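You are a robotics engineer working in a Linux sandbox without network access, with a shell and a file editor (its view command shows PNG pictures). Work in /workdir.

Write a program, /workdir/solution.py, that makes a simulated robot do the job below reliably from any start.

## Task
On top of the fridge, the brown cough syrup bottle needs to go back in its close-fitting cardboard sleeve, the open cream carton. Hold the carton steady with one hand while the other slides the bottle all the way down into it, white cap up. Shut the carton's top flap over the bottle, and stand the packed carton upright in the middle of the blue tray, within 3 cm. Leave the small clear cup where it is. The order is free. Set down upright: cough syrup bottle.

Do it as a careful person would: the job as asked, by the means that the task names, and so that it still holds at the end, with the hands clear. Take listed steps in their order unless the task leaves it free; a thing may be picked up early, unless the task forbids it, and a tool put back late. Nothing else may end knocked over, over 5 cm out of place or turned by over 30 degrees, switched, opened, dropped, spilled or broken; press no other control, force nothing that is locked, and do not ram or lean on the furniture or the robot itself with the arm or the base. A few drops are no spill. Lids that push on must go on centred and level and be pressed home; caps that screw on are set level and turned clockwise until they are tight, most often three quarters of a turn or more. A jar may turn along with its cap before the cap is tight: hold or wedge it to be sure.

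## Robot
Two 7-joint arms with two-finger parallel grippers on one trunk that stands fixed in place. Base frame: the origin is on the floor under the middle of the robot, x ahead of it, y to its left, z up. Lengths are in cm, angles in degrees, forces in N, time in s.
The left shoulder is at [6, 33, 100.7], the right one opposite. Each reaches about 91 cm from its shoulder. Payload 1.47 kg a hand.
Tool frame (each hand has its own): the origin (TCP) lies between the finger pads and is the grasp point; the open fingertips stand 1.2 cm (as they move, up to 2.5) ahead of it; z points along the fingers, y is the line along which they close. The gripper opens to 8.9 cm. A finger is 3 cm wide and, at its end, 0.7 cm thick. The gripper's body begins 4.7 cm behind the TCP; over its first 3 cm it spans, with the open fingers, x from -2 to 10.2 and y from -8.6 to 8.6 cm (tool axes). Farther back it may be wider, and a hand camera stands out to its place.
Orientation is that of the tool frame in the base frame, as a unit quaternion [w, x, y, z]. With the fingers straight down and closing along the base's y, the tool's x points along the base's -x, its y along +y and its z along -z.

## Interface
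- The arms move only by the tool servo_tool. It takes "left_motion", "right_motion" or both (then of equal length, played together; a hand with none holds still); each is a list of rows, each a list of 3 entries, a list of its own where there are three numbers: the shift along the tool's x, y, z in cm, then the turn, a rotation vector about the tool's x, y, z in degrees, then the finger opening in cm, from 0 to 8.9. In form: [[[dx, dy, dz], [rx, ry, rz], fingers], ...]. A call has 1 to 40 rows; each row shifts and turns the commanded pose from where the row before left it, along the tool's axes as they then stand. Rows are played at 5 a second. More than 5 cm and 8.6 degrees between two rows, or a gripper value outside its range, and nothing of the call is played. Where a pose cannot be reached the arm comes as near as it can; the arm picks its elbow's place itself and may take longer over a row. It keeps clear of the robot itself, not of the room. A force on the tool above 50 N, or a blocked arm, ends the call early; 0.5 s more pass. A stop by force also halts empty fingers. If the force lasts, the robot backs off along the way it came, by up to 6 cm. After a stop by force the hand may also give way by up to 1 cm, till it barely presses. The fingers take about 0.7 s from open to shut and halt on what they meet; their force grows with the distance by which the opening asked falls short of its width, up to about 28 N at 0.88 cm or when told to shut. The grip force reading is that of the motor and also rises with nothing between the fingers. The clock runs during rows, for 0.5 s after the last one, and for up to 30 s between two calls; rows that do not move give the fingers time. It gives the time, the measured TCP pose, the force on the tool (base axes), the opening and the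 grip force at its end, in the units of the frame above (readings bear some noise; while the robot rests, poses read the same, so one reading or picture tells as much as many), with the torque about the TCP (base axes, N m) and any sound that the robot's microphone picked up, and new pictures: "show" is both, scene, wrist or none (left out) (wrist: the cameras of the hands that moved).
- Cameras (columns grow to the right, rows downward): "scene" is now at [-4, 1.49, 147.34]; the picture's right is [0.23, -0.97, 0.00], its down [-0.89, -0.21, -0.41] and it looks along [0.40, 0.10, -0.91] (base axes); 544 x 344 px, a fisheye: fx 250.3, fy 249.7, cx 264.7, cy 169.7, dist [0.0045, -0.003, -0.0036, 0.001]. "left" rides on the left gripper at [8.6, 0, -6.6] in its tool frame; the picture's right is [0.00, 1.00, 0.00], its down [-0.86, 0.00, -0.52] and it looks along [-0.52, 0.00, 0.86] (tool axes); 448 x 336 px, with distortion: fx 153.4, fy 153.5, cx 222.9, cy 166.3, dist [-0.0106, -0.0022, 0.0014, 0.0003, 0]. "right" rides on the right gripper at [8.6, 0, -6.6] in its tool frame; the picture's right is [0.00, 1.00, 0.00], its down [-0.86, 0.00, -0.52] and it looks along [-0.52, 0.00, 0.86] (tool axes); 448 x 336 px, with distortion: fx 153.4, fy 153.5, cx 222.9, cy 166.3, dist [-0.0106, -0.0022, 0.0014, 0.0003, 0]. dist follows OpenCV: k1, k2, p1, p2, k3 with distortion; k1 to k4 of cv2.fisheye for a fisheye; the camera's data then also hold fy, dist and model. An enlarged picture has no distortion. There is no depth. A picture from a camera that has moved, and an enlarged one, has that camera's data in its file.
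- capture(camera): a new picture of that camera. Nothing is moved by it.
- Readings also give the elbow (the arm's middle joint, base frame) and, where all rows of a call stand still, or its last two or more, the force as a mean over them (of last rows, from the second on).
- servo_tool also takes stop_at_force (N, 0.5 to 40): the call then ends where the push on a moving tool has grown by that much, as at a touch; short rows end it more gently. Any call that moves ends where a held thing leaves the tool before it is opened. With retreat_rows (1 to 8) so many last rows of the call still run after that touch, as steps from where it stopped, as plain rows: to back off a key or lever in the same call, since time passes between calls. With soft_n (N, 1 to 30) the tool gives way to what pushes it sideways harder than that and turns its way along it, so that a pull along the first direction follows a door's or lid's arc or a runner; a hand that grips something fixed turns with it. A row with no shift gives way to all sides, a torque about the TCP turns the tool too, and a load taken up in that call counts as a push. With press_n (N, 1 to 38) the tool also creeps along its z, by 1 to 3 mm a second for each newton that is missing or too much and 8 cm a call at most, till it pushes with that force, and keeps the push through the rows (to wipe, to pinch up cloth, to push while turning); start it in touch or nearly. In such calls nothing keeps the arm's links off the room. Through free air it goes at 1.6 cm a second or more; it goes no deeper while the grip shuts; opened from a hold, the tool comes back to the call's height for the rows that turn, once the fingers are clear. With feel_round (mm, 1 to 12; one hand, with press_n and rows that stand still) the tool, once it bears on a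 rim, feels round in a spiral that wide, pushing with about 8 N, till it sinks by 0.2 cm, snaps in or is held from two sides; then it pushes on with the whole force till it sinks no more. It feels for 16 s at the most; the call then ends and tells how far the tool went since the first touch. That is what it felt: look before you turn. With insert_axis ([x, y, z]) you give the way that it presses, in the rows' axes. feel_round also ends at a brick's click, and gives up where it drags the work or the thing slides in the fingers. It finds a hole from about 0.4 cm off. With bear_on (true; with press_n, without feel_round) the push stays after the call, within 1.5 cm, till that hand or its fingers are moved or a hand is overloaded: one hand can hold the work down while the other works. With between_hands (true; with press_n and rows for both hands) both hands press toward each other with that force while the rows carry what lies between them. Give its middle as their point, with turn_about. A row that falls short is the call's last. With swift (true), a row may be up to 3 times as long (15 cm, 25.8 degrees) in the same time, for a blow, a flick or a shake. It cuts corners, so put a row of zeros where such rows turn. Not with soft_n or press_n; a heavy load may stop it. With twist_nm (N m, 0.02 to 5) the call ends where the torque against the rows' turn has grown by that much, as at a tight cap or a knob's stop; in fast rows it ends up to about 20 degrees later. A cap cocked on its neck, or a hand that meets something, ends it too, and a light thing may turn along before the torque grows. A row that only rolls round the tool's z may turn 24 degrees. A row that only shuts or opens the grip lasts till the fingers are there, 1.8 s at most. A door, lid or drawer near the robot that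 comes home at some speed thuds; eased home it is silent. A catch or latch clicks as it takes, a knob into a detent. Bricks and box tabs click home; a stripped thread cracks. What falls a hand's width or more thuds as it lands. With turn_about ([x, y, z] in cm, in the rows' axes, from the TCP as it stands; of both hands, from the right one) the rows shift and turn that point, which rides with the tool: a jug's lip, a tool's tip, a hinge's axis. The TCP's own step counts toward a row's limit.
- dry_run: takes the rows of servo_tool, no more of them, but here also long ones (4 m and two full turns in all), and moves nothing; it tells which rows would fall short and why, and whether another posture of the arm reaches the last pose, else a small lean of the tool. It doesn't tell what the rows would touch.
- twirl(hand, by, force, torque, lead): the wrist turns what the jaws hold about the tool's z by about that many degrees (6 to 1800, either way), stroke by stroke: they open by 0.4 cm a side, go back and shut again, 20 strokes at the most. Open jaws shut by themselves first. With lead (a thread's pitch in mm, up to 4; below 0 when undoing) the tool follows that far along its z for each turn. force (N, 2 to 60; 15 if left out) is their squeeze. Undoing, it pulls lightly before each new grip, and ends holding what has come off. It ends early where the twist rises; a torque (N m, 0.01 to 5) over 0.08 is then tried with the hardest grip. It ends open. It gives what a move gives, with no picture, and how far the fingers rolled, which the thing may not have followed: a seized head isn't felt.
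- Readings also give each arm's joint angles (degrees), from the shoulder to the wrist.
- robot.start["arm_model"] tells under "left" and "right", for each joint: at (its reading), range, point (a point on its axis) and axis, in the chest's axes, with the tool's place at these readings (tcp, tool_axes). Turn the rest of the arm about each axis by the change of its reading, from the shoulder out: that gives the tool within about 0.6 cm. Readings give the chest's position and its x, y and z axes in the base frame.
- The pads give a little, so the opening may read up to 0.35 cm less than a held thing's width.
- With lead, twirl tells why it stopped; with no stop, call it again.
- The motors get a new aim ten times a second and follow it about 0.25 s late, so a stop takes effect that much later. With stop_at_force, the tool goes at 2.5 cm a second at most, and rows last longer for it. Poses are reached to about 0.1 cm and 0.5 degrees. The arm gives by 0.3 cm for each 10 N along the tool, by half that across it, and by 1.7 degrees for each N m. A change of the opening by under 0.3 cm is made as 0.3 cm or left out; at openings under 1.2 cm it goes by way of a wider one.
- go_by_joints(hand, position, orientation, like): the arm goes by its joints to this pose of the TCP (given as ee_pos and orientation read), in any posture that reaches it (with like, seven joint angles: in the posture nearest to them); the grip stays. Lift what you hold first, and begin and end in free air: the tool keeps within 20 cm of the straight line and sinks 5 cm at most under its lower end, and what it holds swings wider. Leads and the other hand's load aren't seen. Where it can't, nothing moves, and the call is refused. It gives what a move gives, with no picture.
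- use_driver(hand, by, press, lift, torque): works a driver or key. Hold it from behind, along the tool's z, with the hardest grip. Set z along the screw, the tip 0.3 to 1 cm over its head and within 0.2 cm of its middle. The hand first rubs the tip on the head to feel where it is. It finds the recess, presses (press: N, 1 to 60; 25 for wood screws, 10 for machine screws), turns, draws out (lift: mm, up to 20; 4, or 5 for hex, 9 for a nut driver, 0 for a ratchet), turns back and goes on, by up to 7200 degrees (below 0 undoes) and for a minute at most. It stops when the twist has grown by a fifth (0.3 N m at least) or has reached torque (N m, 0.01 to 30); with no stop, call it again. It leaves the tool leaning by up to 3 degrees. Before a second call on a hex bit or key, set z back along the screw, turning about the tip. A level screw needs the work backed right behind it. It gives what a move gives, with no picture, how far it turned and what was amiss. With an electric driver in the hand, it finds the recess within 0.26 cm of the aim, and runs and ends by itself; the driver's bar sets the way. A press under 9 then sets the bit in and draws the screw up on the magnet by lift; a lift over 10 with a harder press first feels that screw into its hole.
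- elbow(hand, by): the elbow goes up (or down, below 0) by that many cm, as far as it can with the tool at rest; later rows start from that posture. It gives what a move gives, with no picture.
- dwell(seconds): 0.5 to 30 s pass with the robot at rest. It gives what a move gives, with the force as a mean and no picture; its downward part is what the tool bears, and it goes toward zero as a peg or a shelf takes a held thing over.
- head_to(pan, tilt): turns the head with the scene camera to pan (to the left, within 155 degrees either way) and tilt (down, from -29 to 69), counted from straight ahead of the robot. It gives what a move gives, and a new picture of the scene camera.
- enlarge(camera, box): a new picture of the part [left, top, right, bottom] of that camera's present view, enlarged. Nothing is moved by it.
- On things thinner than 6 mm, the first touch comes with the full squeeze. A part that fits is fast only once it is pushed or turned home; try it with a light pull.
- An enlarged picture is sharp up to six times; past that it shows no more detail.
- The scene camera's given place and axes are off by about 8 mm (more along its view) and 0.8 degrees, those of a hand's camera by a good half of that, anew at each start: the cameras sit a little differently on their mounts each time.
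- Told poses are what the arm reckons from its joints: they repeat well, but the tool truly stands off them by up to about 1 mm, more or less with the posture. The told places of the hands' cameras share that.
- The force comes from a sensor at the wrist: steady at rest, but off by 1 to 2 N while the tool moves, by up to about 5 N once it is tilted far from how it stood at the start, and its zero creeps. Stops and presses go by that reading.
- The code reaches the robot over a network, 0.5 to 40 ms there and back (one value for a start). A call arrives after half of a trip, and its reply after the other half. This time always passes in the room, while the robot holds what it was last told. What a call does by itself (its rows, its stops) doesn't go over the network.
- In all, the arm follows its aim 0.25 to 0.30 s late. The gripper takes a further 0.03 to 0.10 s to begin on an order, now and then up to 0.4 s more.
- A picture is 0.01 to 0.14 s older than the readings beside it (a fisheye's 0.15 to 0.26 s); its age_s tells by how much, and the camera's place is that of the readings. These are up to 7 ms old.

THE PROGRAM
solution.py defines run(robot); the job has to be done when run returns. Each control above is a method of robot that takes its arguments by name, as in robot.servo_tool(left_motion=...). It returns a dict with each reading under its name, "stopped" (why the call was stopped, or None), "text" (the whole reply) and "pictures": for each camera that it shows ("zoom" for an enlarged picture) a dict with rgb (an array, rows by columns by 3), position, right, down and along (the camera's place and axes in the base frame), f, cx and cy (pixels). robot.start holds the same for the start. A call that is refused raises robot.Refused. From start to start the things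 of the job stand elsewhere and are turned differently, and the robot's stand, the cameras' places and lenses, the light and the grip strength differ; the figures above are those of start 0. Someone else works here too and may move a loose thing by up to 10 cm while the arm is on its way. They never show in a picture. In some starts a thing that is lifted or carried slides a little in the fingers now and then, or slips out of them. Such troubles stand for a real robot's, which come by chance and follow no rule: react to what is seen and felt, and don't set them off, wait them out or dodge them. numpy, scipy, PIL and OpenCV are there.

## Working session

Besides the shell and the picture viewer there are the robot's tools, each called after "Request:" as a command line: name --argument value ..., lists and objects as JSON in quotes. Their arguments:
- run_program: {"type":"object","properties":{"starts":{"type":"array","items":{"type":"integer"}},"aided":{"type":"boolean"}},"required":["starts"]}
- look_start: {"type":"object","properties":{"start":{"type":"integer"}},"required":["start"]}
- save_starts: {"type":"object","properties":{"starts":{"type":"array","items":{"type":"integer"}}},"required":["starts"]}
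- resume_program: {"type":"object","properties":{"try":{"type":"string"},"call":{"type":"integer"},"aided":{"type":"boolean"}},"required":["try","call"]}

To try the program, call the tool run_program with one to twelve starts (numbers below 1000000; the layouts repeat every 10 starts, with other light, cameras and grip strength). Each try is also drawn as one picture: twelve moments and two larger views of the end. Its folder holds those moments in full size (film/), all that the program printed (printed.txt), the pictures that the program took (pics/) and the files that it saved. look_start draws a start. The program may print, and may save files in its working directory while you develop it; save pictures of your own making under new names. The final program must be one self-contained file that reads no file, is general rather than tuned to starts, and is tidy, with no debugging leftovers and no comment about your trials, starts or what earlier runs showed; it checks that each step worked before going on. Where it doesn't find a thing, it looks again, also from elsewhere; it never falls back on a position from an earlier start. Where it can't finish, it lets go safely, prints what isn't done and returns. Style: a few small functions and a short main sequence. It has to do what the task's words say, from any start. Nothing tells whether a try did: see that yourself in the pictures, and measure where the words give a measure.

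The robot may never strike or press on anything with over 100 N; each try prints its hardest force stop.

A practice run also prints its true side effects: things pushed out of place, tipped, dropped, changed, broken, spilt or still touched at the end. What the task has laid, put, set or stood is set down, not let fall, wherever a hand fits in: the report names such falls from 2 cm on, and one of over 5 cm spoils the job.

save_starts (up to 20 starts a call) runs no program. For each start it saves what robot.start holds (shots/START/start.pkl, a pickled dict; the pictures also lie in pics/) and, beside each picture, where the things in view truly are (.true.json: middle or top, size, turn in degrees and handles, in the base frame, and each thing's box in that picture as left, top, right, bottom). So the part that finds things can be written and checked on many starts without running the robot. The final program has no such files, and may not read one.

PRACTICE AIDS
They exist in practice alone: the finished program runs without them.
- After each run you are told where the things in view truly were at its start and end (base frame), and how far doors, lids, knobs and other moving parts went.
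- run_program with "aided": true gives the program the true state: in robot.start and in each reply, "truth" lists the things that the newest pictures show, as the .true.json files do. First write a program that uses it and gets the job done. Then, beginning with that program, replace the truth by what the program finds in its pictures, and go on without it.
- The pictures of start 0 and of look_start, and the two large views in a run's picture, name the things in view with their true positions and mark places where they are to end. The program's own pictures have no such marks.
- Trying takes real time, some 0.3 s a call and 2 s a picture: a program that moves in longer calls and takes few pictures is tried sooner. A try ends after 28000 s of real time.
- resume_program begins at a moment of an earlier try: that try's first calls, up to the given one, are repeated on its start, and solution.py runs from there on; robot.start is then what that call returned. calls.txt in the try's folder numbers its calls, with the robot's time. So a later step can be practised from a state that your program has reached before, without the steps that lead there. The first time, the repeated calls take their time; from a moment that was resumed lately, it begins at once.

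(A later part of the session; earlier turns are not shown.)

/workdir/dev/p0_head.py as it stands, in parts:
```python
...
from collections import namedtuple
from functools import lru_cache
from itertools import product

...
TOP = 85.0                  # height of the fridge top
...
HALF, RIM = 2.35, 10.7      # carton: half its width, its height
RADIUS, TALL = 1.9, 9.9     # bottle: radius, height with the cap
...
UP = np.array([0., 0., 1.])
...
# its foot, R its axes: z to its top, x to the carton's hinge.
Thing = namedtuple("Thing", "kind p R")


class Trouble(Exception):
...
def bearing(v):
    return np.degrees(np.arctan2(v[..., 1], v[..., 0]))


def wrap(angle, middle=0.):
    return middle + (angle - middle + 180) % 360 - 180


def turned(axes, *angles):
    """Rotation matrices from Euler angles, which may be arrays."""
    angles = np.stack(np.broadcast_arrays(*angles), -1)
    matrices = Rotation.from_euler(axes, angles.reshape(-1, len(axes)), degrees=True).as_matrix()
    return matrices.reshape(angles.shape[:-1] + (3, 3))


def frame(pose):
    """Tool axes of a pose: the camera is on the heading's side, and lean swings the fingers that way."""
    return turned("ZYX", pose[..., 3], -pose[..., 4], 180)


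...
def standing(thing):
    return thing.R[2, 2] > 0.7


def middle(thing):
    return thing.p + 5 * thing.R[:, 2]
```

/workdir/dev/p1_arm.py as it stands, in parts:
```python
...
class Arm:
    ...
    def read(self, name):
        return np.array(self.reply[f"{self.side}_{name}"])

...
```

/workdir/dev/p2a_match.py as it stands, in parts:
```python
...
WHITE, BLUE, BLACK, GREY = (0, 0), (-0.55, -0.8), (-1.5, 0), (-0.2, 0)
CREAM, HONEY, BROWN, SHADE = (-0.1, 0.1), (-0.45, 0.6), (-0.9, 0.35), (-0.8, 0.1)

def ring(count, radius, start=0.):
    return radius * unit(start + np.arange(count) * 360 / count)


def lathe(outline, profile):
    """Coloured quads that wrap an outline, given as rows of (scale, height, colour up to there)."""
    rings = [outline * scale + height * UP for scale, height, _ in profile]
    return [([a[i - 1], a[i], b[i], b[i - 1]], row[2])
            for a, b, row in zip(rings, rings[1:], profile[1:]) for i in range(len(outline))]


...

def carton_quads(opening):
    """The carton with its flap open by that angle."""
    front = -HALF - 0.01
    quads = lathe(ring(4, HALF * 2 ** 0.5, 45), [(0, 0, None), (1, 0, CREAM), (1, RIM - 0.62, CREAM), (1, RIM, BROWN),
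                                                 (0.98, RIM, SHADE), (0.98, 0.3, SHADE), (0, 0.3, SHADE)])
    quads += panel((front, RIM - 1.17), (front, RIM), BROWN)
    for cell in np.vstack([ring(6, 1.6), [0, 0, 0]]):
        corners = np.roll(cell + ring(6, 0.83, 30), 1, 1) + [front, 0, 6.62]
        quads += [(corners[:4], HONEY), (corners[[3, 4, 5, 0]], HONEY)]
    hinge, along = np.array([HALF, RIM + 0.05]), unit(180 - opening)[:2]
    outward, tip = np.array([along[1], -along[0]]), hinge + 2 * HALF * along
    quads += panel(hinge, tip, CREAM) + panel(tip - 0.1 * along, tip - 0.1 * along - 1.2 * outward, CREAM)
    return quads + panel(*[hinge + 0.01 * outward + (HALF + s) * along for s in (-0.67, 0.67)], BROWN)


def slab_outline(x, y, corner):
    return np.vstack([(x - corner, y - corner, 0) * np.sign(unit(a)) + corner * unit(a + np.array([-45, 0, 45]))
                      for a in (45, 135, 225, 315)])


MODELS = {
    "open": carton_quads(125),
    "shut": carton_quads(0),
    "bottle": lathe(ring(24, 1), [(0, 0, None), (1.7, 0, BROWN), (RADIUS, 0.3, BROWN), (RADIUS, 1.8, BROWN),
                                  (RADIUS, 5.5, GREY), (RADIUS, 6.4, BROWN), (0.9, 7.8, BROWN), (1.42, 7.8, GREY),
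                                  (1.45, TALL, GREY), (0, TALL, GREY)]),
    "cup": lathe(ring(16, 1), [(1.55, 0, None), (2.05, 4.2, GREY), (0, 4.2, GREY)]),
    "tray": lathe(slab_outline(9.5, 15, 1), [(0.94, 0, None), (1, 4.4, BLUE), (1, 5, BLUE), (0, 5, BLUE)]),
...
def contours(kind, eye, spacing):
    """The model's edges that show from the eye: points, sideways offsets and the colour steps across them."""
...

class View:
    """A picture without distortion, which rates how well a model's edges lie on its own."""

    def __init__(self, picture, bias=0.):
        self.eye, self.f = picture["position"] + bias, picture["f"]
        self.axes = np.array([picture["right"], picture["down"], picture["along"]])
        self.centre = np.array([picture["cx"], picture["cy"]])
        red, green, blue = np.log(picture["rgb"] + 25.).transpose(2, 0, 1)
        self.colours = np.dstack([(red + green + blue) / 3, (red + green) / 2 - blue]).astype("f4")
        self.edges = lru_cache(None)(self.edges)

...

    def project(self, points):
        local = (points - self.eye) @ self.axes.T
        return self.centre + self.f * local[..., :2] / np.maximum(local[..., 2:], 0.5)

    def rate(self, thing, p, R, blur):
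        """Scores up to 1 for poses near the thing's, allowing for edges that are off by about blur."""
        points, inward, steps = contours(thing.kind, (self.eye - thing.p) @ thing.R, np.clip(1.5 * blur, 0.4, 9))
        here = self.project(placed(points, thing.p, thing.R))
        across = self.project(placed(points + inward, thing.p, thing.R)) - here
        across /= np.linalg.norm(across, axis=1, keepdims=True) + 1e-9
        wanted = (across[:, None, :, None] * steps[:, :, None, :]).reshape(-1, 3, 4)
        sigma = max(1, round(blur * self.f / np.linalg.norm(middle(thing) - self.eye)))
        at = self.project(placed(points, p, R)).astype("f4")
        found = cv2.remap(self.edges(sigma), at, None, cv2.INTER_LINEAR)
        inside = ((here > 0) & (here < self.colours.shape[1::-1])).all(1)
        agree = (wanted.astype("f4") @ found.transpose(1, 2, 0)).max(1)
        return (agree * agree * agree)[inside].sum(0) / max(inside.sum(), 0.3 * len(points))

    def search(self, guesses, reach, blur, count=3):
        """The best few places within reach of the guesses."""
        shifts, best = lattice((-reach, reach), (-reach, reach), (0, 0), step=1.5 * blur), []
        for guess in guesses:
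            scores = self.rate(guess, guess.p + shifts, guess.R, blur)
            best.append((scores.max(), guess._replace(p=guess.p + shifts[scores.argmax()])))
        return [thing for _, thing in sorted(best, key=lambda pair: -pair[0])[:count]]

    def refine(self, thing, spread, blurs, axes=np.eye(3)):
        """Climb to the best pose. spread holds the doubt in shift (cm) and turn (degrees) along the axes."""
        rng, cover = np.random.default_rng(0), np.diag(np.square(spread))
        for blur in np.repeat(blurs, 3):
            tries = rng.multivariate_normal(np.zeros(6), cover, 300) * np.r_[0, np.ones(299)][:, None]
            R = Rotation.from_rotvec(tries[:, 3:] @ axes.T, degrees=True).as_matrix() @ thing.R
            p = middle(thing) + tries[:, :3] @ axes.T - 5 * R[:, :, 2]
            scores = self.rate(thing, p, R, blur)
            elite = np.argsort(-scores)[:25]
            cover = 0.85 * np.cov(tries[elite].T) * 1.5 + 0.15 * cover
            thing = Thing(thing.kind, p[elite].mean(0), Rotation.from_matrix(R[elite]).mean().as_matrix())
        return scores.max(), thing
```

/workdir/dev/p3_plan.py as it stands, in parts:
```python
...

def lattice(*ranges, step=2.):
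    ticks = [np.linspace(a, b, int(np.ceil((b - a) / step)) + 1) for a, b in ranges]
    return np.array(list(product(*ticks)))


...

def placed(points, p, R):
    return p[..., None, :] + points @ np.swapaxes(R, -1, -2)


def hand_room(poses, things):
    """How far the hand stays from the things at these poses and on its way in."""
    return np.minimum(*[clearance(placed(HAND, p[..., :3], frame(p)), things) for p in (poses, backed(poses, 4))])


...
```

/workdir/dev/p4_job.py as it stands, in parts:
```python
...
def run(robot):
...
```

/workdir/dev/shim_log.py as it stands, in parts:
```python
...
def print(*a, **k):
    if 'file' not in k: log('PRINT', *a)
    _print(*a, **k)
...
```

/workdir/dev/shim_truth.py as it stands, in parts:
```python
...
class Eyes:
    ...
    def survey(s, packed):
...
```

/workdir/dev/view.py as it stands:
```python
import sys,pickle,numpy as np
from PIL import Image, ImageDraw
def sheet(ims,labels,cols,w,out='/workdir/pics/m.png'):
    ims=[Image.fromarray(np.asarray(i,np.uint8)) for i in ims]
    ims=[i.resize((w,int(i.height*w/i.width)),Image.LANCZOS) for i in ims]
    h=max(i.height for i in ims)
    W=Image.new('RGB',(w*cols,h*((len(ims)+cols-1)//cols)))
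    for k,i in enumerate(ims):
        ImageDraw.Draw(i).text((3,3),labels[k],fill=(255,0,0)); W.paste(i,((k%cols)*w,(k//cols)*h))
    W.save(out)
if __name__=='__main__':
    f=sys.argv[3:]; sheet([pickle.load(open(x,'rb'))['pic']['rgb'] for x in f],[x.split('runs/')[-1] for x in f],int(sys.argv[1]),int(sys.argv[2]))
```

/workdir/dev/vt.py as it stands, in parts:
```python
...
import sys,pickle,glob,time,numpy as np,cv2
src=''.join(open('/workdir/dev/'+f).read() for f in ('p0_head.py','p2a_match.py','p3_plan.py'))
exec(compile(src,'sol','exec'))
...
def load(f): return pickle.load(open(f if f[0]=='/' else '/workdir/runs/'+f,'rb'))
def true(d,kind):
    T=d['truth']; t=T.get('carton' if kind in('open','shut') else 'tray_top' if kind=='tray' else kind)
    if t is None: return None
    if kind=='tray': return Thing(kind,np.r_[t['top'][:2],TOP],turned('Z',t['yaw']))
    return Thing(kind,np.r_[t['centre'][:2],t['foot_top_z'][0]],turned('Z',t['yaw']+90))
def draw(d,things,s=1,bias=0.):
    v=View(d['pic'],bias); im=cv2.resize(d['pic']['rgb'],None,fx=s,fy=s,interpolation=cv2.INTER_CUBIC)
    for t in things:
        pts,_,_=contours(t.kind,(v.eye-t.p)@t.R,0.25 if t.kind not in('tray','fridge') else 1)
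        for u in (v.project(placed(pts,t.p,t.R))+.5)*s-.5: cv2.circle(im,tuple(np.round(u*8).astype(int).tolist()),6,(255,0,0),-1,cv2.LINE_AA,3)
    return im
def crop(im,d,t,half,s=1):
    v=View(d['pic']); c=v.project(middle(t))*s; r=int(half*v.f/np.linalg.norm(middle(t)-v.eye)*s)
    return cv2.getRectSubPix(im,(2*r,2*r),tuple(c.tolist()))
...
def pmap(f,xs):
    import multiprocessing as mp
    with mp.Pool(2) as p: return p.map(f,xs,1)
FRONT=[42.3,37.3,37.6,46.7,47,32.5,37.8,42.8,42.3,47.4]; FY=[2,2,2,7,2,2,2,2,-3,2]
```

```bash
cd /workdir/dev; cat t3.py t6.py t8.py; cat lg.sh; python3 - <<'E'
import re
s=open('/workdir/dev/p2a_match.py').read()
old=s[s.index('    "bottle": lathe'):s.index('    "cup": lathe')]
new='''    "bottle": lathe(ring(24, 1), [(0, 0, None), (1.4, 0, BROWN), (1.7, 0.2, BROWN), (1.87, 0.6, BROWN), (1.87, 1.5, BROWN),
                                  (RADIUS, 2.15, KRAFT), (RADIUS, 5.5, GREY), (RADIUS, 6.4, BROWN), (0.9, 7.8, BROWN),
                                  (1.42, 7.8, GREY), (1.45, TALL, GREY), (0, TALL, GREY)]),
'''
s=s.replace(old,new).replace("CREAM, HONEY, BROWN, SHADE = (-0.1, 0.1), (-0.45, 0.6), (-0.9, 0.35), (-0.8, 0.1)","CREAM, HONEY, KRAFT, BROWN, SHADE = (-0.1, 0.1), (-0.45, 0.6), (-0.7, 0.45), (-0.9, 0.35), (-0.8, 0.1)")
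open('/workdir/dev/p2a_match.py','w').write(s)
E
sed -n 1,60p /workdir/runs/009_start1/log.txt | cut -c1-150
```

```text
from vt import *
def one(f):
    d=load(f); v=View(d['pic']); out=f.split('runs/')[1][4:-11]+' '; t0=time.time()
    c=[v.refine(g,[1,1,0,0,0,2],[.6,.3]) for g in v.search([Thing('fridge',np.array([x,0,TOP]),np.eye(3)) for x in (58,68,78)],7,0.6)]
    sc,fr=max(c,key=lambda a:a[0]); l=int(f.split('start')[1].split('/')[0])%10
    out+=f"fr {sc:.2f} {fr.p[0]-26.5-FRONT[l]:.1f} {fr.p[1]:.1f} {bearing(fr.R[:,0]):.0f}|"
    cells=fr.p+lattice((-18,18),(-18,18),(0,0),step=18)
    for kind,step,blur,fine in (('tray',15,1.2,.25),('shut' if d['packed'] else 'open',15,.4,.14),('bottle',360,.35,.14),('cup',360,.35,.2)):
        t=true(d,kind)
        if t is None or (kind=='bottle' and d['packed']): continue
        G=[Thing(kind,p,turned('Z',a)) for p in cells for a in range(0,180 if kind=='tray' else 360,step)]
        c=[v.refine(g,[blur,blur,0,0,0,6*(step<99)],[blur*.7,fine]) for g in v.search(G,10,blur,6)]
        ok=lambda g: np.linalg.norm((g.p-t.p)[:2])<3.3 and (step>99 or abs(wrap(bearing(g.R[:,0])-bearing(t.R[:,0]))) % (180 if kind=='tray' else 360)<12 or (kind=='tray' and abs(wrap(bearing(g.R[:,0])-bearing(t.R[:,0])))>168))
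        a=max([(s,g) for s,g in c if ok(g)],key=lambda a:a[0],default=(0,t)); b=max([s for s,g in c if not ok(g)],default=0)
        out+=f" {kind} {a[0]:.2f}/{b:.2f}{'!!' if b>a[0]-.04 else ''} {(a[1].p-t.p)[0]:.1f},{(a[1].p-t.p)[1]:.1f}"
    return out+f' {time.time()-t0:.1f}s'
F=sorted(glob.glob('/workdir/runs/0[01][09]*/d01_survey.pkl'))
print('\n'.join(pmap(one,F)))
from vt import *
def one(f):
    d=load(f); k=d['thing'][0]; t=true(d,k); v=View(d['pic']); rng=np.random.default_rng(len(f)+d['n'])
    g=t._replace(p=t.p+np.r_[rng.uniform(-2.5,2.5,2),0],R=turned('Z',rng.uniform(-7,7))@t.R); t0=time.time()
    turns={'bottle':[0],'tray':range(-30,31,10)}.get(k,[a+b for a in (0,90,180,270) for b in (-7,0,7)])
    b=1. if k=='tray' else .25
    c=[v.refine(x,[b,b,b/2,0,0,3*(k!='bottle')],[b*.7,b*.35,b*.2]) for x in v.search([g._replace(R=turned('Z',a)@g.R) for a in turns],11 if k=='tray' else 4.5,b,4)]
    sc,e=max(c,key=lambda a:a[0]); yaw=lambda e: wrap(bearing(e.R[:,0])-bearing(t.R[:,0]))
    alt=max([s for s,x in c if abs(yaw(x))>20 or np.linalg.norm(x.p-t.p)>2.5],default=0)
    err=(middle(e)-middle(t))@turned('Z',d['pose'][3])
    far=v.search([g._replace(p=t.p+9*unit(a),R=turned('Z',r)@g.R) for a in (0,90,180,270) for r in list(turns)[:3]],4.5,b,2) if k!='tray' else []
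    fs=max([v.refine(x,[b,b,b/2,0,0,3*(k!='bottle')],[b*.7,b*.35,b*.2])[0] for x in far],default=0)
    return f.split('start')[1][:-12],k,round(d['pose'][4]),sc,alt,fs,err,yaw(e)*(k!='bottle'),time.time()-t0
F=sorted(glob.glob('/workdir/runs/0[01][089]*/d*inspect.pkl'))
R=pmap(one,F); pickle.dump(R,open('/tmp/t6.pkl','wb'))
for k in ('open','shut','bottle','tray'):
  for lean in sorted({r[2] for r in R if r[1]==k}):
    r=[x for x in R if x[1]==k and x[2]==lean]; E=np.array([x[6] for x in r]); sc=np.array([x[3] for x in r])
    print(k,lean,len(r),f"score min {sc.min():.2f} med {np.median(sc):.2f} margin {min(x[3]-x[4] for x in r):.2f} false {max(x[5] for x in r):.2f}",'mean',E.mean(0),'max',np.abs(E).max(0),'yaw',round(max(abs(x[7]) for x in r),1),f"{np.mean([x[8] for x in r]):.1f}s")
for x in R:
    if np.abs(x[6]).max()>1.1 or abs(x[7])>4: print(x[:3],np.round(x[3:6],2),x[6],round(x[7]))
from vt import *
R=pickle.load(open('/tmp/t7.pkl','rb'))
def jaws(q):
    z0,w0,w1,t0,t1,y0,z1=q
    out=[]
    for s in(-1,1):
        a,b=[np.array([(-w,s*y0,z),(w,s*y0,z),(w,s*(y0+t),z),(-w,s*(y0+t),z)]) for w,t,z in((w1,t1,z1),(w0,t0,z0))]
        out+=[([a[i-1],a[i],b[i],b[i-1]],BLACK) for i in range(4)]+[(b,BLACK)]
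    return out
q=np.array([1.7,1.1,1.5,.6,.9,3.8,-1.5])
ref={(s,a):np.median([r['off'] for r in R if r['start']==s and r['arm']==a and r['k']!='bottle'] or [r['off'] for r in R if r['start']==s and r['arm']==a],0) for s in {r['start'] for r in R} for a in 'lr'}
S=[]
for r in R:
    if int(r['f'].split('/d')[-1][:2])%2 and r['k']!='x': continue
    v=View(load(r['f'])['pic']); F=frame(r['pose']); t=Thing('jaws',r['pose'][:3]+F@ref[r['start'],r['arm']],F)
    if v.project(t.p)[1]<v.colours.shape[0]-25: S.append((r,v,t))
print(len(S)); S=S[::2]
for it,blur in enumerate((.25,.15,.1,.1,.07)):
    for k in range(6):
        best=[]
        for dq in (-2,-1,0,1,2):
            r=q.copy(); r[k]+=dq*blur*.4; MODELS['jaws']=jaws(r)
            best.append((np.mean([v.rate(t,t.p[None],t.R,blur)[0] for _,v,t in S]),r[k]))
        q[k]=max(best)[1]
    print(q,max(best)[0])
MODELS['jaws']=jaws(q); E=[];ims=[]
for r,v,t in S:
    sc,e=v.refine(t._replace(p=r['pose'][:3]),[.4,.4,.5,0,0,0],[.4,.25,.12,.06,.04],t.R); E.append(np.r_[(e.p-t.p)@t.R,sc,r['w']]); ims.append(draw(load(r['f']),[e],2))
E=np.array(E); print(E.mean(0),E.std(0),np.abs(E).max(0),E[:,3].min()); sheet(ims[:4],['']*4,2,600)
#!/bin/bash
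# last run's log without joints
d=$(ls -d /workdir/runs/* | tail -1); [ -n "$2" ] && d=/workdir/runs/$2
sed 's/ j\[[^]]*\]//; s/: the force on the tool changed by.*as  */ FORCE /' $d/log.txt | cut -c1-200 | tail -n ${1:-40}
#2 4s park r [ 34.98 -42.03 117.02] h180 l-0.1 F[0.1, 0.7, -0.3] w8.87 g0.1 j[46, -42, -35, 109, -24, 106, -168]  
#3 7s park<<module> r [ 35.   -42.   117.01] h-0 l0.2 F[0.2, 0.2, 0.0] w8.87 g0.1 j[-8, -30, -6, 111, -3, 99, -14]  
#4 9s park l [ 34.97  42.02 116.99] h180 l0.1 F[0.4, -0.2, -0.2] w8.87 g0.0 j[62, -50, -38, 108, -31, 112, -158]  
#5 13s park<<module> l [ 35.01  41.97 117.02] h0 l0.0 F[0.1, 0.4, -0.1] w8.87 g0.0 j[-8, -30, -6, 111, -3, 99, -14]  
SCENE {'tray': (array([72.7, 16.5]), -74), 'carton': (array([48.6,  5.4]), -174), 'bottle': (array([51.7, 18.2]), -48), 'cup': (array([50., 26.]), -90
PLAN carton ('left', array([48.6,  5.4, 94.6,  6. ,  0. ]), array([  52.82,    3.05,   94.6 , -142.4 ,    0.  ]), 2.5) 0.9s
#9 16s approach<move<bring l [ 48.57   5.41 102.63] h6 l-0.1 F[0.1, 0.1, -0.2] w7.6 g0.1 j[6, 6, 28, 100, -3, 74, 41]  
#11 19s approach<move<bring l [48.6   5.43 99.54] h6 l-0.1 F[0.0, 0.4, 0.0] w7.6 g0.1 j[6, 7, 28, 105, -4, 69, 42]  
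#13 22s approach<move<bring l [48.61  5.4  94.61] h6 l-0.1 F[0.0, 0.3, 0.0] w7.6 g0.1 j[7, 9, 28, 110, -5, 62, 43]  
#14 23s grip<close_on<move l [48.61  5.4  94.61] h6 l-0.1 F[-0.1, 0.4, 0.4] w4.61 g15.3 j[7, 9, 28, 110, -5, 62, 43]  
#15 28s move<bring l [52.84  3.   97.06] h218 l-0.1 F[-0.2, -0.4, -0.5] w4.61 g15.2 j[-4, 22, 44, 95, -16, 70, -99]  
#16 29s move<bring l [52.86  3.05 97.09] h218 l-0.1 F[-0.2, 0.4, -0.3] w4.61 g15.7 j[-4, 22, 44, 95, -16, 70, -99]  
#17 31s set_down<move<bring l [52.81  3.   94.63] h218 l-0.1 F[0.4, 0.5, 0.1] w4.61 g14.9 j[-4, 22, 43, 98, -17, 66, -98] stopped in row 9 (left hand)
#18 32s grip<release<move l [52.81  3.09 94.65] h218 l-0.1 F[0.2, 0.2, 0.1] w7.6 g0.1 j[-4, 22, 43, 98, -17, 66, -98]  
#19 34s release<move<bring l [ 52.8    3.1  101.61] h218 l-0.1 F[-0.1, 0.5, -0.5] w7.6 g0.0 j[-3, 20, 44, 89, -14, 77, -100]  
#20 37s park l [ 35.07  42.1  116.93] h218 l-0.1 F[-0.2, -0.7, -0.8] w7.6 g0.0 j[-27, -30, 6, 111, 3, 99, -164]  
#21 41s park<<module> l [ 34.98  41.93 117.06] h-0 l-0.2 F[0.0, 0.8, -0.2] w7.6 g0.0 j[-9, -30, -5, 111, -3, 99, -14]  
SCENE {'tray': (array([72.7, 16.5]), -74), 'carton': (array([53. ,  3.1]), 38), 'bottle': (array([51.7, 18.2]), -48), 'cup': (array([50., 26.]), -90),
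#24 44s approach<hold_carton<pack r [45.77 -2.57 91.85] h38 l70.2 F[0.6, 0.5, -0.8] w7.6 g0.0 j[63, 21, -28, 158, -5, -67, 11]  
#26 46s approach<hold_carton<pack r [47.95 -0.77 90.92] h38 l70.2 F[0.2, 0.0, -0.2] w7.6 g0.0 j[62, 26, -27, 152, -5, -66, 13]  
#28 49s approach<hold_carton<pack r [51.66  2.08 89.21] h38 l70.2 F[0.3, 0.2, -0.3] w7.6 g0.1 j[59, 33, -25, 141, -5, -63, 15]  
#29 51s grip<close_on<hold_carton r [51.64  2.09 89.2 ] h38 l70.2 F[0.2, 0.1, -0.3] w4.61 g9.5 j[59, 33, -25, 141, -5, -63, 15]  
#31 53s approach<take_bottle<pack l [ 51.76  18.21 104.03] h-22 l-0.2 F[-0.2, 0.5, 0.0] w7.6 g0.1 j[5, 0, 13, 104, 0, 76, -4]  
#33 56s approach<take_bottle<pack l [ 51.72  18.2  101.  ] h-22 l-0.1 F[0.2, 0.2, -0.2] w7.6 g0.1 j[5, 1, 13, 109, 0, 70, -4]  
#35 58s approach<take_bottle<pack l [51.7  18.22 96.12] h-22 l-0.1 F[0.1, 0.6, -0.3] w7.6 g0.0 j[5, 3, 13, 115, -1, 63, -3]  
#36 60s grip<close_on<take_bottle l [51.7  18.23 96.11] h-22 l-0.1 F[0.2, 0.1, -0.4] w2.84 g27.8 j[5, 3, 13, 115, -1, 63, -3]  
#37 61s slide_in<pack l [ 51.66  18.23 104.56] h-22 l0.0 F[-0.2, 0.0, -0.1] w0.0 g21.3 j[5, 0, 13, 104, 0, 76, -4] stopped in row 5 (left hand): the h
PRINT trouble: stopped in row 5 (left hand): the held thing left the tool; the commanded pose is now the measured one
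#38 63s grip<release r [51.64  2.08 89.2 ] h38 l70.2 F[0.2, -0.1, -0.2] w7.56 g0.0 j[59, 33, -25, 141, -5, -63, 15]  
#39 64s release r [46.46 -2.   91.58] h38 l70.1 F[0.5, 0.0, -0.2] w7.56 g0.0 j[61, 22, -26, 156, -5, -66, 11]  
#40 66s grip<release l [ 51.66  18.23 104.58] h-22 l0.0 F[0.0, 0.7, 0.0] w7.6 g0.1 j[5, 0, 13, 104, 0, 76, -4]  
#41 67s release l [ 51.64  18.26 111.54] h-22 l0.0 F[0.0, 0.6, -0.1] w7.6 g0.0 j[5, 1, 13, 91, 0, 88, -4]  
#42 71s park r [ 34.89 -42.07 117.08] h38 l0.8 F[0.4, -0.5, -0.1] w7.56 g0.1 j[16, -33, -21, 111, -11, 100, -42]  
#43 72s park<<module> r [ 35.01 -41.93 116.99] h-0 l0.2 F[0.4, -0.3, -0.1] w7.56 g0.1 j[-9, -30, -6, 111, -3, 99, -14]  
#44 75s park l [ 34.97  41.89 117.07] h-22 l0.0 F[0.0, 0.1, -0.4] w7.6 g0.1 j[-5, -30, -8, 111, -4, 99, -34]  
#45 76s park<<module> l [ 34.98  41.87 117.08] h-0 l-0.0 F[0.0, 0.3, 0.0] w7.6 g0.0 j[-9, -30, -5, 111, -3, 99, -14]  
SCENE {'tray': (array([72.7, 16.5]), -74), 'carton': (array([53. ,  3.1]), 38), 'bottle': (array([52.4, 20.1]), -49), 'cup': (array([50., 26.]), -90),
#48 80s approach<hold_carton<pack r [45.65 -2.69 91.71] h38 l70.1 F[0.2, 0.0, -0.3] w7.56 g0.2 j[63, 21, -28, 158, -6, -67, 11]  
#50 82s approach<hold_carton<pack r [47.87 -0.91 90.73] h38 l70.1 F[0.0, 0.0, -0.2] w7.56 g0.1 j[61, 26, -27, 152, -6, -66, 13]  
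#52 85s approach<hold_carton<pack r [51.6  2.  89. ] h38 l70.1 F[0.1, 0.2, -0.2] w7.56 g0.0 j[59, 33, -25, 141, -6, -63, 15]  
#53 86s grip<close_on<hold_carton r [51.6   2.01 88.99] h38 l70.1 F[0.2, 0.0, -0.2] w4.61 g10.0 j[59, 33, -25, 141, -6, -63, 15]  
#55 89s approach<take_bottle<pack l [ 52.4   20.03 104.06] h-22 l-0.1 F[0.1, 0.6, -0.2] w7.6 g0.0 j[4, 1, 12, 104, 0, 75, -6]  
#57 92s approach<take_bottle<pack l [ 52.41  20.1  101.05] h-22 l-0.1 F[-0.2, 0.6, -0.1] w7.6 g0.0 j[4, 1, 12, 109, 0, 70, -6]  
#59 95s approach<take_bottle<pack l [52.4  20.08 96.08] h-22 l-0.1 F[0.1, -0.1, 0.1] w7.6 g0.1 j[4, 3, 12, 115, -1, 63, -6]  
#60 96s grip<close_on<take_bottle l [52.41 20.07 96.1 ] h-22 l-0.1 F[0.1, 0.0, 0.0] w2.84 g27.8 j[4, 3, 12, 115, -1, 63, -6]  
#61 100s slide_in<pack l [ 53.01   3.07 108.83] h38 l0.1 F[-0.3, 0.3, -1.7] w2.84 g28.0 j[17, 18, 20, 75, -6, 88, 74]  
   bottle [53.0, 3.1, 102.6] 1 lid [53.0, 3.1, 107.0]
#63 102s slide_in<pack l [ 53.01   3.14 107.51] h38 l0.1 F[0.1, 0.2, -1.5] w2.84 g27.5 j[16, 17, 20, 78, -6, 85, 74]  
#64 106s slide_in<pack l [53.02  3.11 98.37] h38 l0.1 F[-0.2, 0.3, -1.6] w2.84 g27.9 j[16, 17, 19, 93, -6, 70, 75]  
#65 107s grip<slide_in<pack l [53.02  3.1  98.39] h38 l0.1 F[-0.3, 0.3, -0.1] w3.37 g0.0 j[16, 17, 19, 93, -6, 70, 75]  
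#66 108s press_home<pack l [ 52.96   3.14 100.7 ] h38 l0.1 F[-0.1, 0.4, -0.6] w3.37 g0.0 j[16, 16, 20, 90, -6, 74, 74]  
#67 110s grip<press_home<pack l [ 52.95   3.15 100.78] h38 l0.1 F[-0.1, 0.7, -0.1] w0.0 g22.6 j[16, 16, 20, 90, -6, 74, 74]  
#68 113s press_home<pack l [53.02  3.12 97.68] h38 l0.1 F[0.0, 0.4, 0.7] w0.0 g22.2 j[16, 17, 19, 94, -6, 70, 75] stopped in row 13 (left hand): TOUCH
#69 114s shut_flap<pack l [ 59.41   8.05 100.73] h38 l-0.1 F[0.3, 0.6, 0.6] w0.0 g22.6 j[13, 24, 16, 80, -6, 77, 67]  
#70 117s shut_flap<pack l [ 53.55   3.48 100.5 ] h38 l-0.2 F[0.0, 0.5, 0.0] w0.0 g22.7 j[16, 17, 18, 90, -5, 74, 73]  
#71 119s shut_flap<pack l [53.6   3.49 98.26] h38 l-0.2 F[-0.1, 0.7, 0.8] w0.0 g22.3 j[16, 18, 18, 93, -6, 71, 74] stopped in row 10 (left hand): TOUC
#72 120s shut_flap<pack l [ 53.46   3.51 104.38] h38 l-0.2 F[0.0, 0.1, -0.7] w0.0 g23.0 j[17, 17, 18, 84, -5, 80, 73]  
#73 123s park<pack l [ 35.02  42.03 116.98] h38 l0.0 F[-0.4, 0.3, -0.2] w0.0 g22.9 j[-2, -30, -10, 111, -5, 99, 27]  
#74 125s park<pack l [ 34.99  41.98 117.  ] h-0 l0.1 F[0.3, 0.6, -0.1] w0.0 g22.0 j[-8, -30, -6, 111, -3, 99, -14]  
#75 126s grip<release<pack r [51.55  1.96 89.  ] h38 l70.1 F[0.3, 0.1, -0.2] w7.56 g0.1 j[59, 33, -25, 142, -6, -63, 15]  
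```

```bash
cd /workdir/dev
cat > t14.py <<'E'
from vt import *
def one(f):
    d=load(f); k=int(f.split('/d')[-1][:2]); s=load(f.replace(f'd{k:02d}_close',f'd{k-1:02d}_survey'))
    kind='shut' if d['packed'] else 'open'; t=true(d,kind)
    if d['truth']['carton']['tilt']>10: return None
    out=[]
    for x,blurs in ((s,[.28,.14]),(s,[.28,.14,.08]),(d,[.28,.14]),(d,[.28,.14,.07])):
        v=View(x['pic']); r={}
        for kk in ('open','shut'):
            for a in (0,90,180,270):
                g=v.search([Thing(kk,t.p,turned('Z',a)@t.R)],4,.4,1)[0]
                r[kk,a]=v.refine(g,[.4,.4,0,0,0,5],blurs)[0]
        other='open' if kind=='shut' else 'shut'
        out+=[r[kind,0],r[kind,0]-max(r[kind,a] for a in (90,180,270)),max(r[kind,a] for a in (0,90,180,270))-max(r[other,a] for a in (0,90,180,270))]
    return kind,out
F=sorted(glob.glob('/workdir/runs/0[01][089]*/d*close.pkl'))
R=[r for r in pmap(one,F) if r]
for k in ('open','shut'):
    A=np.array([r[1] for r in R if r[0]==k]); print(k,len(A),'score, direction margin, kind margin x4'); print(A.min(0)); print(np.median(A,0))
E
time python3 t14.py
```

```text
Still running in the background as job /tmp/bash_jobs.1000/4b27208bd288 (pid 3284).
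```

```bash
top -bn1 | head -12; ls /workdir/runs/0[01][089]*/d*close.pkl | wc -l
```

```text
top - 16:18:02 up  1:51,  0 users,  load average: 0.00, 0.16, 0.26
Tasks: 84 total, 1 running, 83 sleep, 0 d-sleep, 0 stopped, 0 zombie
%Cpu(s):  0.0 us,  0.0 sy,  0.0 ni,100.0 id,  0.0 wa,  0.0 hi,  0.0 si,  0.0 st 
MiB Mem :   3984.7 total,    584.6 free,   3486.1 used,     76.0 buff/cache     
MiB Swap:      0.0 total,      0.0 free,      0.0 used.    498.6 avail Mem 

  PID USER      PR  NI    VIRT    RES    SHR S  %CPU  %MEM     TIME+ COMMAND
    1 root      10 -10   65072  13172  10052 S   0.0   0.3   0:18.04 process_a+
    2 root      20   0       0      0      0 S   0.0   0.0   0:00.00 kthreadd
    3 root      20   0       0      0      0 S   0.0   0.0   0:00.00 pool_work+
    4 root       0 -20       0      0      0 I   0.0   0.0   0:00.00 kworker/R+
    5 root       0 -20       0      0      0 I   0.0   0.0   0:00.00 kworker/R+
93
```

```bash
kill -- -$(cat /tmp/bash_jobs.1000/4b27208bd288/pid); cd /workdir/dev; python3 - <<'E'
s=open('p2a_match.py').read()
old=s[s.index("        self.edges = lru_cache"):s.index("    def project(self")]
new='''        self.free, self.slopes = np.ones(self.colours.shape[:2] + (1,), "f4"), {}

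    def edges(self, sigma):
        """Colour gradients at a blur of sigma pixels, saturating with their strength."""
        if sigma not in self.slopes:
            slope = np.dstack(np.gradient(cv2.GaussianBlur(self.colours, None, sigma), axis=(1, 0))) * 2.5 * sigma
            size = np.linalg.norm(slope, axis=2, keepdims=True) + 1e-6
            self.slopes[sigma] = self.free * slope / size * np.cbrt(size / (size + 0.12))
        return self.slopes[sigma]

    def hide(self, thing):
        """Blank a thing that has been found, so that it is not taken for another."""
        corners = self.project(placed(np.vstack([quad for quad, _ in MODELS[thing.kind]]), thing.p, thing.R))
        outline = cv2.convexHull(corners.astype("i4"))
        cv2.fillConvexPoly(self.free, outline, 0)
        cv2.polylines(self.free, [outline], True, 0, 5)
        self.slopes = {}

'''
open('p2a_match.py','w').write(s.replace(old,new))
E
sed -i 's/^F=sorted(glob.glob(\(.*\)))$/F=sorted(glob.glob(\1))[::2]/' t14.py; time timeout 500 python3 t14.py
```

```text
open 26 score, direction margin, kind margin x4
[0.37 0.03 0.02 0.37 0.02 0.02 0.4  0.02 0.02 0.36 0.01 0.01]
[0.4  0.06 0.12 0.4  0.06 0.12 0.45 0.06 0.14 0.43 0.09 0.09]
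shut 20 score, direction margin, kind margin x4
[ 0.4  -0.08  0.05  0.4  -0.08  0.07  0.43 -0.08  0.06  0.39 -0.05  0.08]
[ 0.44 -0.01  0.11  0.44 -0.01  0.11  0.49  0.01  0.11  0.47  0.04  0.11]
real	0m59.368s
user	1m53.925s
sys	0m1.501s
```

```bash
cd /workdir/dev; cat > t15.py <<'E'
from vt import *
def one(f):
    d=load(f)
    if d['packed'] or d['truth']['carton']['tilt']>10: return None
    t=true(d,'open'); v=View(d['pic']); r=[]
    for a in (0,90,180,270):
        g=v.search([Thing('open',t.p,turned('Z',a)@t.R)],4,.4,1)[0]
        r.append(v.refine(g,[.4,.4,0,0,0,5],[.28,.14]))
    s=np.array([x[0] for x in r]); k=1+s[1:].argmax()
    return s[0]-s[k],f.split('start')[1][:-11]+f' {s}',[crop(draw(d,x,3),d,r[0][1]._replace(p=r[0][1].p+2*UP),11,3) for x in ([],[r[0][1]],[r[k][1]])]
F=sorted(glob.glob('/workdir/runs/0[01][089]*/d*survey.pkl'))
R=sorted([r for r in pmap(one,F) if r],key=lambda r:r[0])
print(np.round([r[0] for r in R],2))
sheet(sum([r[2] for r in R[:4]],[]),sum([[r[1],'','']for r in R[:4]],[]),6,260)
E
time timeout 500 python3 t15.py
```

```text
[-0.01  0.02  0.03  0.03  0.03  0.03  0.03  0.03  0.03  0.04  0.04  0.05  0.05  0.05  0.05  0.05  0.06  0.06  0.06  0.06  0.06  0.06  0.06  0.06  0.06  0.06  0.06  0.06
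  0.07  0.07  0.07  0.07  0.07  0.07  0.07  0.07  0.07  0.08  0.08  0.08  0.08  0.08  0.08  0.09  0.09  0.09  0.1   0.1   0.1   0.1   0.11  0.12  0.18]
real	0m8.987s
user	0m15.985s
sys	0m1.008s
```

View /workdir/pics/m.png

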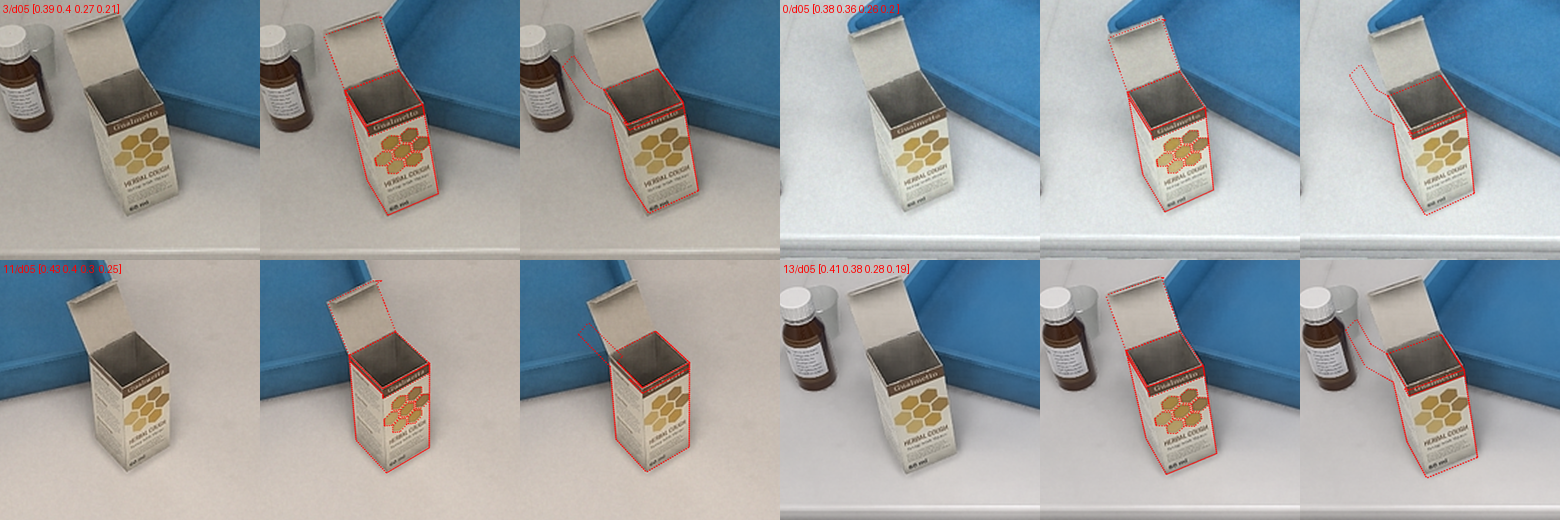

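```bash
cd /workdir/dev; cat > t14.py <<'E'
from vt import *
import vt
S=open('/workdir/dev/p2a_match.py').read()
if len(sys.argv)>1:
    exec(S[S.index('def carton_quads'):S.index('def slab_outline')].replace('ring(6, 1.6)','ring(6, 1.55)').replace('0.83','0.9'),vars(vt))
    MODELS['open']=vt.carton_quads(125); MODELS['shut']=vt.carton_quads(0)
def one(f):
    d=load(f); kind='shut' if d['packed'] else 'open'; t=true(d,kind)
    if d['truth']['carton']['tilt']>10: return None
    v=View(d['pic']); r={}
    for kk in ('open','shut'):
        for a in (0,90,180,270):
            g=v.search([Thing(kk,t.p,turned('Z',a)@t.R)],4,.4,1)[0]
            sc,g=v.refine(g,[.4,.4,0,0,0,5],[.28,.14]); r[kk,a]=sc,len(contours(kk,(v.eye-g.p)@g.R,.4)[0])
    other='open' if kind=='shut' else 'shut'; out=[r[kind,0][0]]
    for c in (0,.1,.15,.2,.25):
        e={k:(s-c)*n for k,(s,n) in r.items()}; best=max(e[kind,a] for a in (0,90,180,270))
        out+=[1-max(e[kind,a] for a in (90,180,270))/e[kind,0],1-max(e[other,a] for a in (0,90,180,270))/best]
    return kind,out
F=sorted(glob.glob('/workdir/runs/0[01][089]*/d*survey.pkl'))
R=[r for r in pmap(one,F) if r]
for k in ('open','shut'):
    A=np.array([r[1] for r in R if r[0]==k]); print(k,len(A),'score, (direction margin, kind margin) x c'); print(A.min(0)); print(np.median(A,0))
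E
time timeout 250 python3 t14.py;  timeout 250 python3 t14.py 1
```

```text
open 53 score, (direction margin, kind margin) x c
[ 0.37 -0.01 -0.01  0.06 -0.02  0.12 -0.02  0.2  -0.03  0.22 -0.05]
[0.4  0.31 0.3  0.35 0.42 0.4  0.5  0.45 0.62 0.53 0.78]
shut 44 score, (direction margin, kind margin) x c
[ 0.38  0.03  0.18 -0.01  0.23 -0.04  0.27 -0.08  0.31 -0.15  0.36]
[0.45 0.21 0.24 0.21 0.29 0.21 0.33 0.21 0.38 0.21 0.46]
open 53 score, (direction margin, kind margin) x c
[ 0.36  0.01 -0.01  0.09 -0.02  0.14 -0.02  0.19 -0.03  0.19 -0.05]
[0.42 0.28 0.31 0.34 0.42 0.39 0.49 0.45 0.59 0.53 0.78]
shut 44 score, (direction margin, kind margin) x c
[ 0.41  0.04  0.19  0.03  0.24  0.02  0.27  0.01  0.31 -0.01  0.35]
[0.49 0.18 0.24 0.19 0.29 0.2  0.33 0.22 0.38 0.23 0.46]
real	0m26.110s
user	0m50.969s
sys	0m0.492s
```

```bash
cd /workdir/dev; python3 - <<'E'
s=open('p2a_match.py').read()
i=s.index("    def rate(self")
s=s[:i]+'''    def rate(self, thing, p, R, blur):
        """Scores up to 1 for poses near the thing's, with edges off by about blur; and the edges' length."""
        spacing = max(1.5 * blur, 0.4)
        points, inward, steps = contours(thing.kind, (self.eye - thing.p) @ thing.R, spacing)
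        here = self.project(placed(points, thing.p, thing.R))
        across = self.project(placed(points + inward, thing.p, thing.R)) - here
        across /= np.linalg.norm(across, axis=1, keepdims=True) + 1e-9
        wanted = (across[:, None, :, None] * steps[:, :, None, :]).reshape(-1, 3, 4)
        sigma = max(1, round(blur * self.f / np.linalg.norm(middle(thing) - self.eye)))
        found = cv2.remap(self.edges(sigma), self.project(placed(points, p, R)).astype("f4"), None, cv2.INTER_LINEAR)
        agree = (wanted.astype("f4") @ found.transpose(1, 2, 0)).max(1)
        inside = ((here > 0) & (here < self.colours.shape[1::-1])).all(1)
        count = max(inside.sum(), 0.3 * len(points))
        return (agree * agree * agree)[inside].sum(0) / count, count * spacing

    def refine(self, thing, doubt, blurs):
        """Climb to the best pose nearby. doubt holds the spread in shift (cm) and in turn (degrees)."""
        rng, cover = np.random.default_rng(0), np.diag(np.square(doubt))
        for blur in np.repeat(blurs, 3):
            tries = rng.multivariate_normal(np.zeros(6), cover, 300)
            R = Rotation.from_rotvec(tries[:, 3:], degrees=True).as_matrix() @ thing.R
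            p = middle(thing) + tries[:, :3] - 5 * R[:, :, 2]
            scores, length = self.rate(thing, p, R, blur)
            elite = np.argsort(-scores)[:25]
            cover = 1.3 * np.cov(tries[elite].T) + 0.15 * cover
            thing = Thing(thing.kind, p[elite].mean(0), Rotation.from_matrix(R[elite]).mean().as_matrix())
        return Fit(thing, scores.max(), length)

    def locate(self, guesses, reach, blur, height=0., tilt=0., turn=5.):
        """The best fit within reach of the guesses. height, tilt and turn tell how far these may be off."""
        shifts, rough = lattice((-reach, reach), (-reach, reach), (0, 0), step=1.5 * blur), []
        for guess in guesses:
            scores, length = self.rate(guess, guess.p + shifts, guess.R, blur)
            rough.append(Fit(guess._replace(p=guess.p + shifts[scores.argmax()]), scores.max(), length))
        doubt, blurs = [1.2 * blur, 1.2 * blur, height, tilt, tilt, turn], blur * np.array([0.8, 0.5, 0.3])
        return max((self.refine(fit.thing, doubt, blurs) for fit in sorted(rough, key=evidence)[-6:]), key=evidence)
'''
s=s.replace('''class View:''','''def evidence(fit):
    """Among rival fits, the one that explains the most edges is the right one."""
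    return (fit.score - 0.2) * fit.length


class View:''')
open('p2a_match.py','w').write(s)
s=open('p0_head.py').read()
s=s.replace("from functools import lru_cache\n","from contextlib import suppress\n").replace('''Thing = namedtuple("Thing", "kind p R")
''','''Thing = namedtuple("Thing", "kind p R")
Fit = namedtuple("Fit", "thing score length")
''')
p=open('p3_plan.py').read()
for name,nxt in (("def lattice","HAND = "),("def placed","def hand_room")):
    blk=p[p.index(name):p.index(nxt)]; p=p.replace(blk,''); s=s.replace("def frame(pose)",blk+"def frame(pose)")
open('p0_head.py','w').write(s); open('p3_plan.py','w').write(p)
E
cat > p2_see.py <<'E'


def ways(kinds, spots, upright=True):
    """The ways in which a thing may stand, or lie, with its middle over each of the spots."""
    found = []
    for kind in kinds:
        yaws = range(0, {"bottle": 1, "cup": 1, "tray": 180}.get(kind, 360) if upright else 360, 15)
        rolls = [0] if upright or kind == "bottle" else [0, 90, 180, 270]
        for spot, yaw, roll in product(spots, yaws, rolls):
            R = turned("ZYZ", yaw, 0 if upright else 90, roll)
            rest = 5 if upright else RADIUS if kind == "bottle" else HALF
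            found.append(Thing(kind, np.r_[spot[:2], TOP + rest] - 5 * R[:, 2], R))
    return found


def find(view, kinds, fridge):
    """Search the whole fridge top for a thing, lying too if it is not plainly standing."""
    cells, blur = fridge.p + lattice((-18, 18), (-18, 18), (0, 0), step=18), 1 if "tray" in kinds else 0.4
    fit = view.locate(ways(kinds, cells), 10, blur)
    if fit.score < 0.38 and kinds[0] not in ("tray", "cup"):
        fit = max(fit, view.locate(ways(kinds, cells, upright=False), 10, blur), key=evidence)
    return fit.thing if fit.score > 0.33 else None
E
cat > t3.py <<'E'
from vt import *
def one(f):
    d=load(f); v=View(d['pic']); t0=time.time(); out={}
    fr=v.locate([Thing('fridge',np.array([x,2,TOP]),np.eye(3)) for x in (58,68,78)],7,.7,turn=1.5)
    l=int(f.split('start')[1].split('/')[0])%10
    out['fridge']=(fr.score,(fr.thing.p-[FRONT[l]+26.5,FY[l],TOP])[:2],0)
    cells=fr.thing.p+lattice((-18,18),(-18,18),(0,0),step=18)
    for name,kinds in (('carton',('shut','open') if d['packed'] else ('open',)),('bottle',('bottle',)),('tray',('tray',)),('cup',('cup',))):
        t=true(d,kinds[0]); blur=1 if name=='tray' else .4
        fit=v.locate(ways(kinds,cells),10,blur)
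        if name=='bottle' and d['packed']:
            out['nobottle']=(fit.score,np.zeros(2),0); fit=v.locate(ways(kinds,cells,False),10,blur); out['nobottle_lying']=(fit.score,np.zeros(2),0); continue
        if t is None: out['no'+name]=(fit.score,np.zeros(2),0); continue
        yaw=wrap(bearing(fit.thing.R[:,0])-bearing(t.R[:,0]))
        yaw={'tray':wrap(2*yaw)/2,'open':yaw,'shut':wrap(4*yaw)/4}.get(t.kind,0)+1000*(fit.thing.kind!=t.kind)
        out[t.kind]=(fit.score,(fit.thing.p-t.p)[:2],yaw); v.hide(fit.thing)
        if name=='cup': out['cup2nd']=(v.locate(ways(kinds,cells),10,blur).score,np.zeros(2),0)
    return f.split('start')[1][:-11],out,time.time()-t0
F=[f for f in sorted(glob.glob('/workdir/runs/0[01][089]*/d*survey.pkl')) if load(f)['truth']['carton']['tilt']<10]
R=pmap(one,F); pickle.dump(R,open('/tmp/t3.pkl','wb'))
print(len(R),np.mean([r[2] for r in R]))
for k in ('fridge','open','shut','bottle','nobottle','nobottle_lying','tray','cup','nocup','cup2nd'):
    A=[(r[0],)+r[1][k]+(np.mean([r[1][j][1] for j in ('open','shut','bottle','tray') if j in r[1]],0),) for r in R if k in r[1]]
    if not A: continue
    s=np.sort([a[1] for a in A]); print(k,len(A),'scores',s[:4],np.median(s).round(2),s[-3:])
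    if k[:2]=='no' or k=='cup2nd': continue
    res=np.array([np.linalg.norm(a[2]-a[4]) for a in A]); print('   residual',np.sort(res)[[len(A)//2,-3,-2,-1]],[(a[0],round(a[1],2),a[2].round(1).tolist(),round(a[3])) for a,e in zip(A,res) if e>2.5 or abs(a[3])>6][:14])
E
sed -i "s/'p2a_match.py','p3_plan.py'/'p2a_match.py','p2_see.py','p3_plan.py'/" vt.py; time timeout 570 python3 t3.py
```

```text
real	9m30.009s
user	0m0.342s
sys	0m0.068s
```

```bash
cd /workdir/dev; pkill -f t3.py; free -m; ps aux --sort=-rss | head -5 | cut -c1-150; cat > t1.py <<'E'
from vt import *
import resource
src=open('t3.py').read(); exec(src[:src.index('F=[f')])
import cProfile,pstats
f='/workdir/runs/009_start1/d01_survey.pkl'
cProfile.run("print(one(f))",'/tmp/prof'); pstats.Stats('/tmp/prof').sort_stats('tottime').print_stats(6)
print(resource.getrusage(0).ru_maxrss)
E
timeout 200 python3 t1.py | cut -c1-400
```

```text
               total        used        free      shared  buff/cache   available
Mem:            3984         328        3473          13         401        3655
Swap:              0           0           0
USER       PID %CPU %MEM    VSZ   RSS TTY      STAT START   TIME COMMAND
root         1  0.2  0.3  65072 13172 ?        S<Ll 14:26   0:19 /process_api --firecracker-init --addr 0.0.0.0:2024 --max-ws-buffer-size 32768 --bloc
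agent     3444  0.0  0.1   7112  4232 ?        R    16:32   0:00 ps aux --sort=-rss
agent      444  0.0  0.0   6076  3516 ?        Ss   14:26   0:00 bash /dev/fd/3
('1/d01', {'fridge': (np.float64(0.5085017497722919), array([ 0.98, -1.15]), 0), 'open': (np.float64(0.4420141155800123), array([ 0.9 , -0.72]), np.float64(0.24070407315943498)), 'bottle': (np.float64(0.44397427918481047), array([ 0.86, -0.54]), 0), 'tray': (np.float64(0.4551395323218369), array([ 2.17, -0.49]), np.float64(2.0429110397953423)), 'cup': (np.float64(0.3960235931061126), array([22.97,
Sun Dec 27 16:32:29 2026    /tmp/prof

         510664 function calls (509751 primitive calls) in 8.164 seconds

   Ordered by: internal time
   List reduced from 283 to 6 due to restriction <6>

   ncalls  tottime  percall  cumtime  percall filename:lineno(function)
     1957    3.098    0.002    3.098    0.002 sol:204(project)
     1957    1.102    0.001    1.107    0.001 sol:59(placed)
      651    0.924    0.001    0.924    0.001 {remap}
    18069    0.717    0.000    0.717    0.000 {method 'reduce' of 'numpy.ufunc' objects}
      651    0.516    0.001    7.890    0.012 sol:208(rate)
     1302    0.512    0.000    1.107    0.001 sol:145(first_hit)


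157156
```

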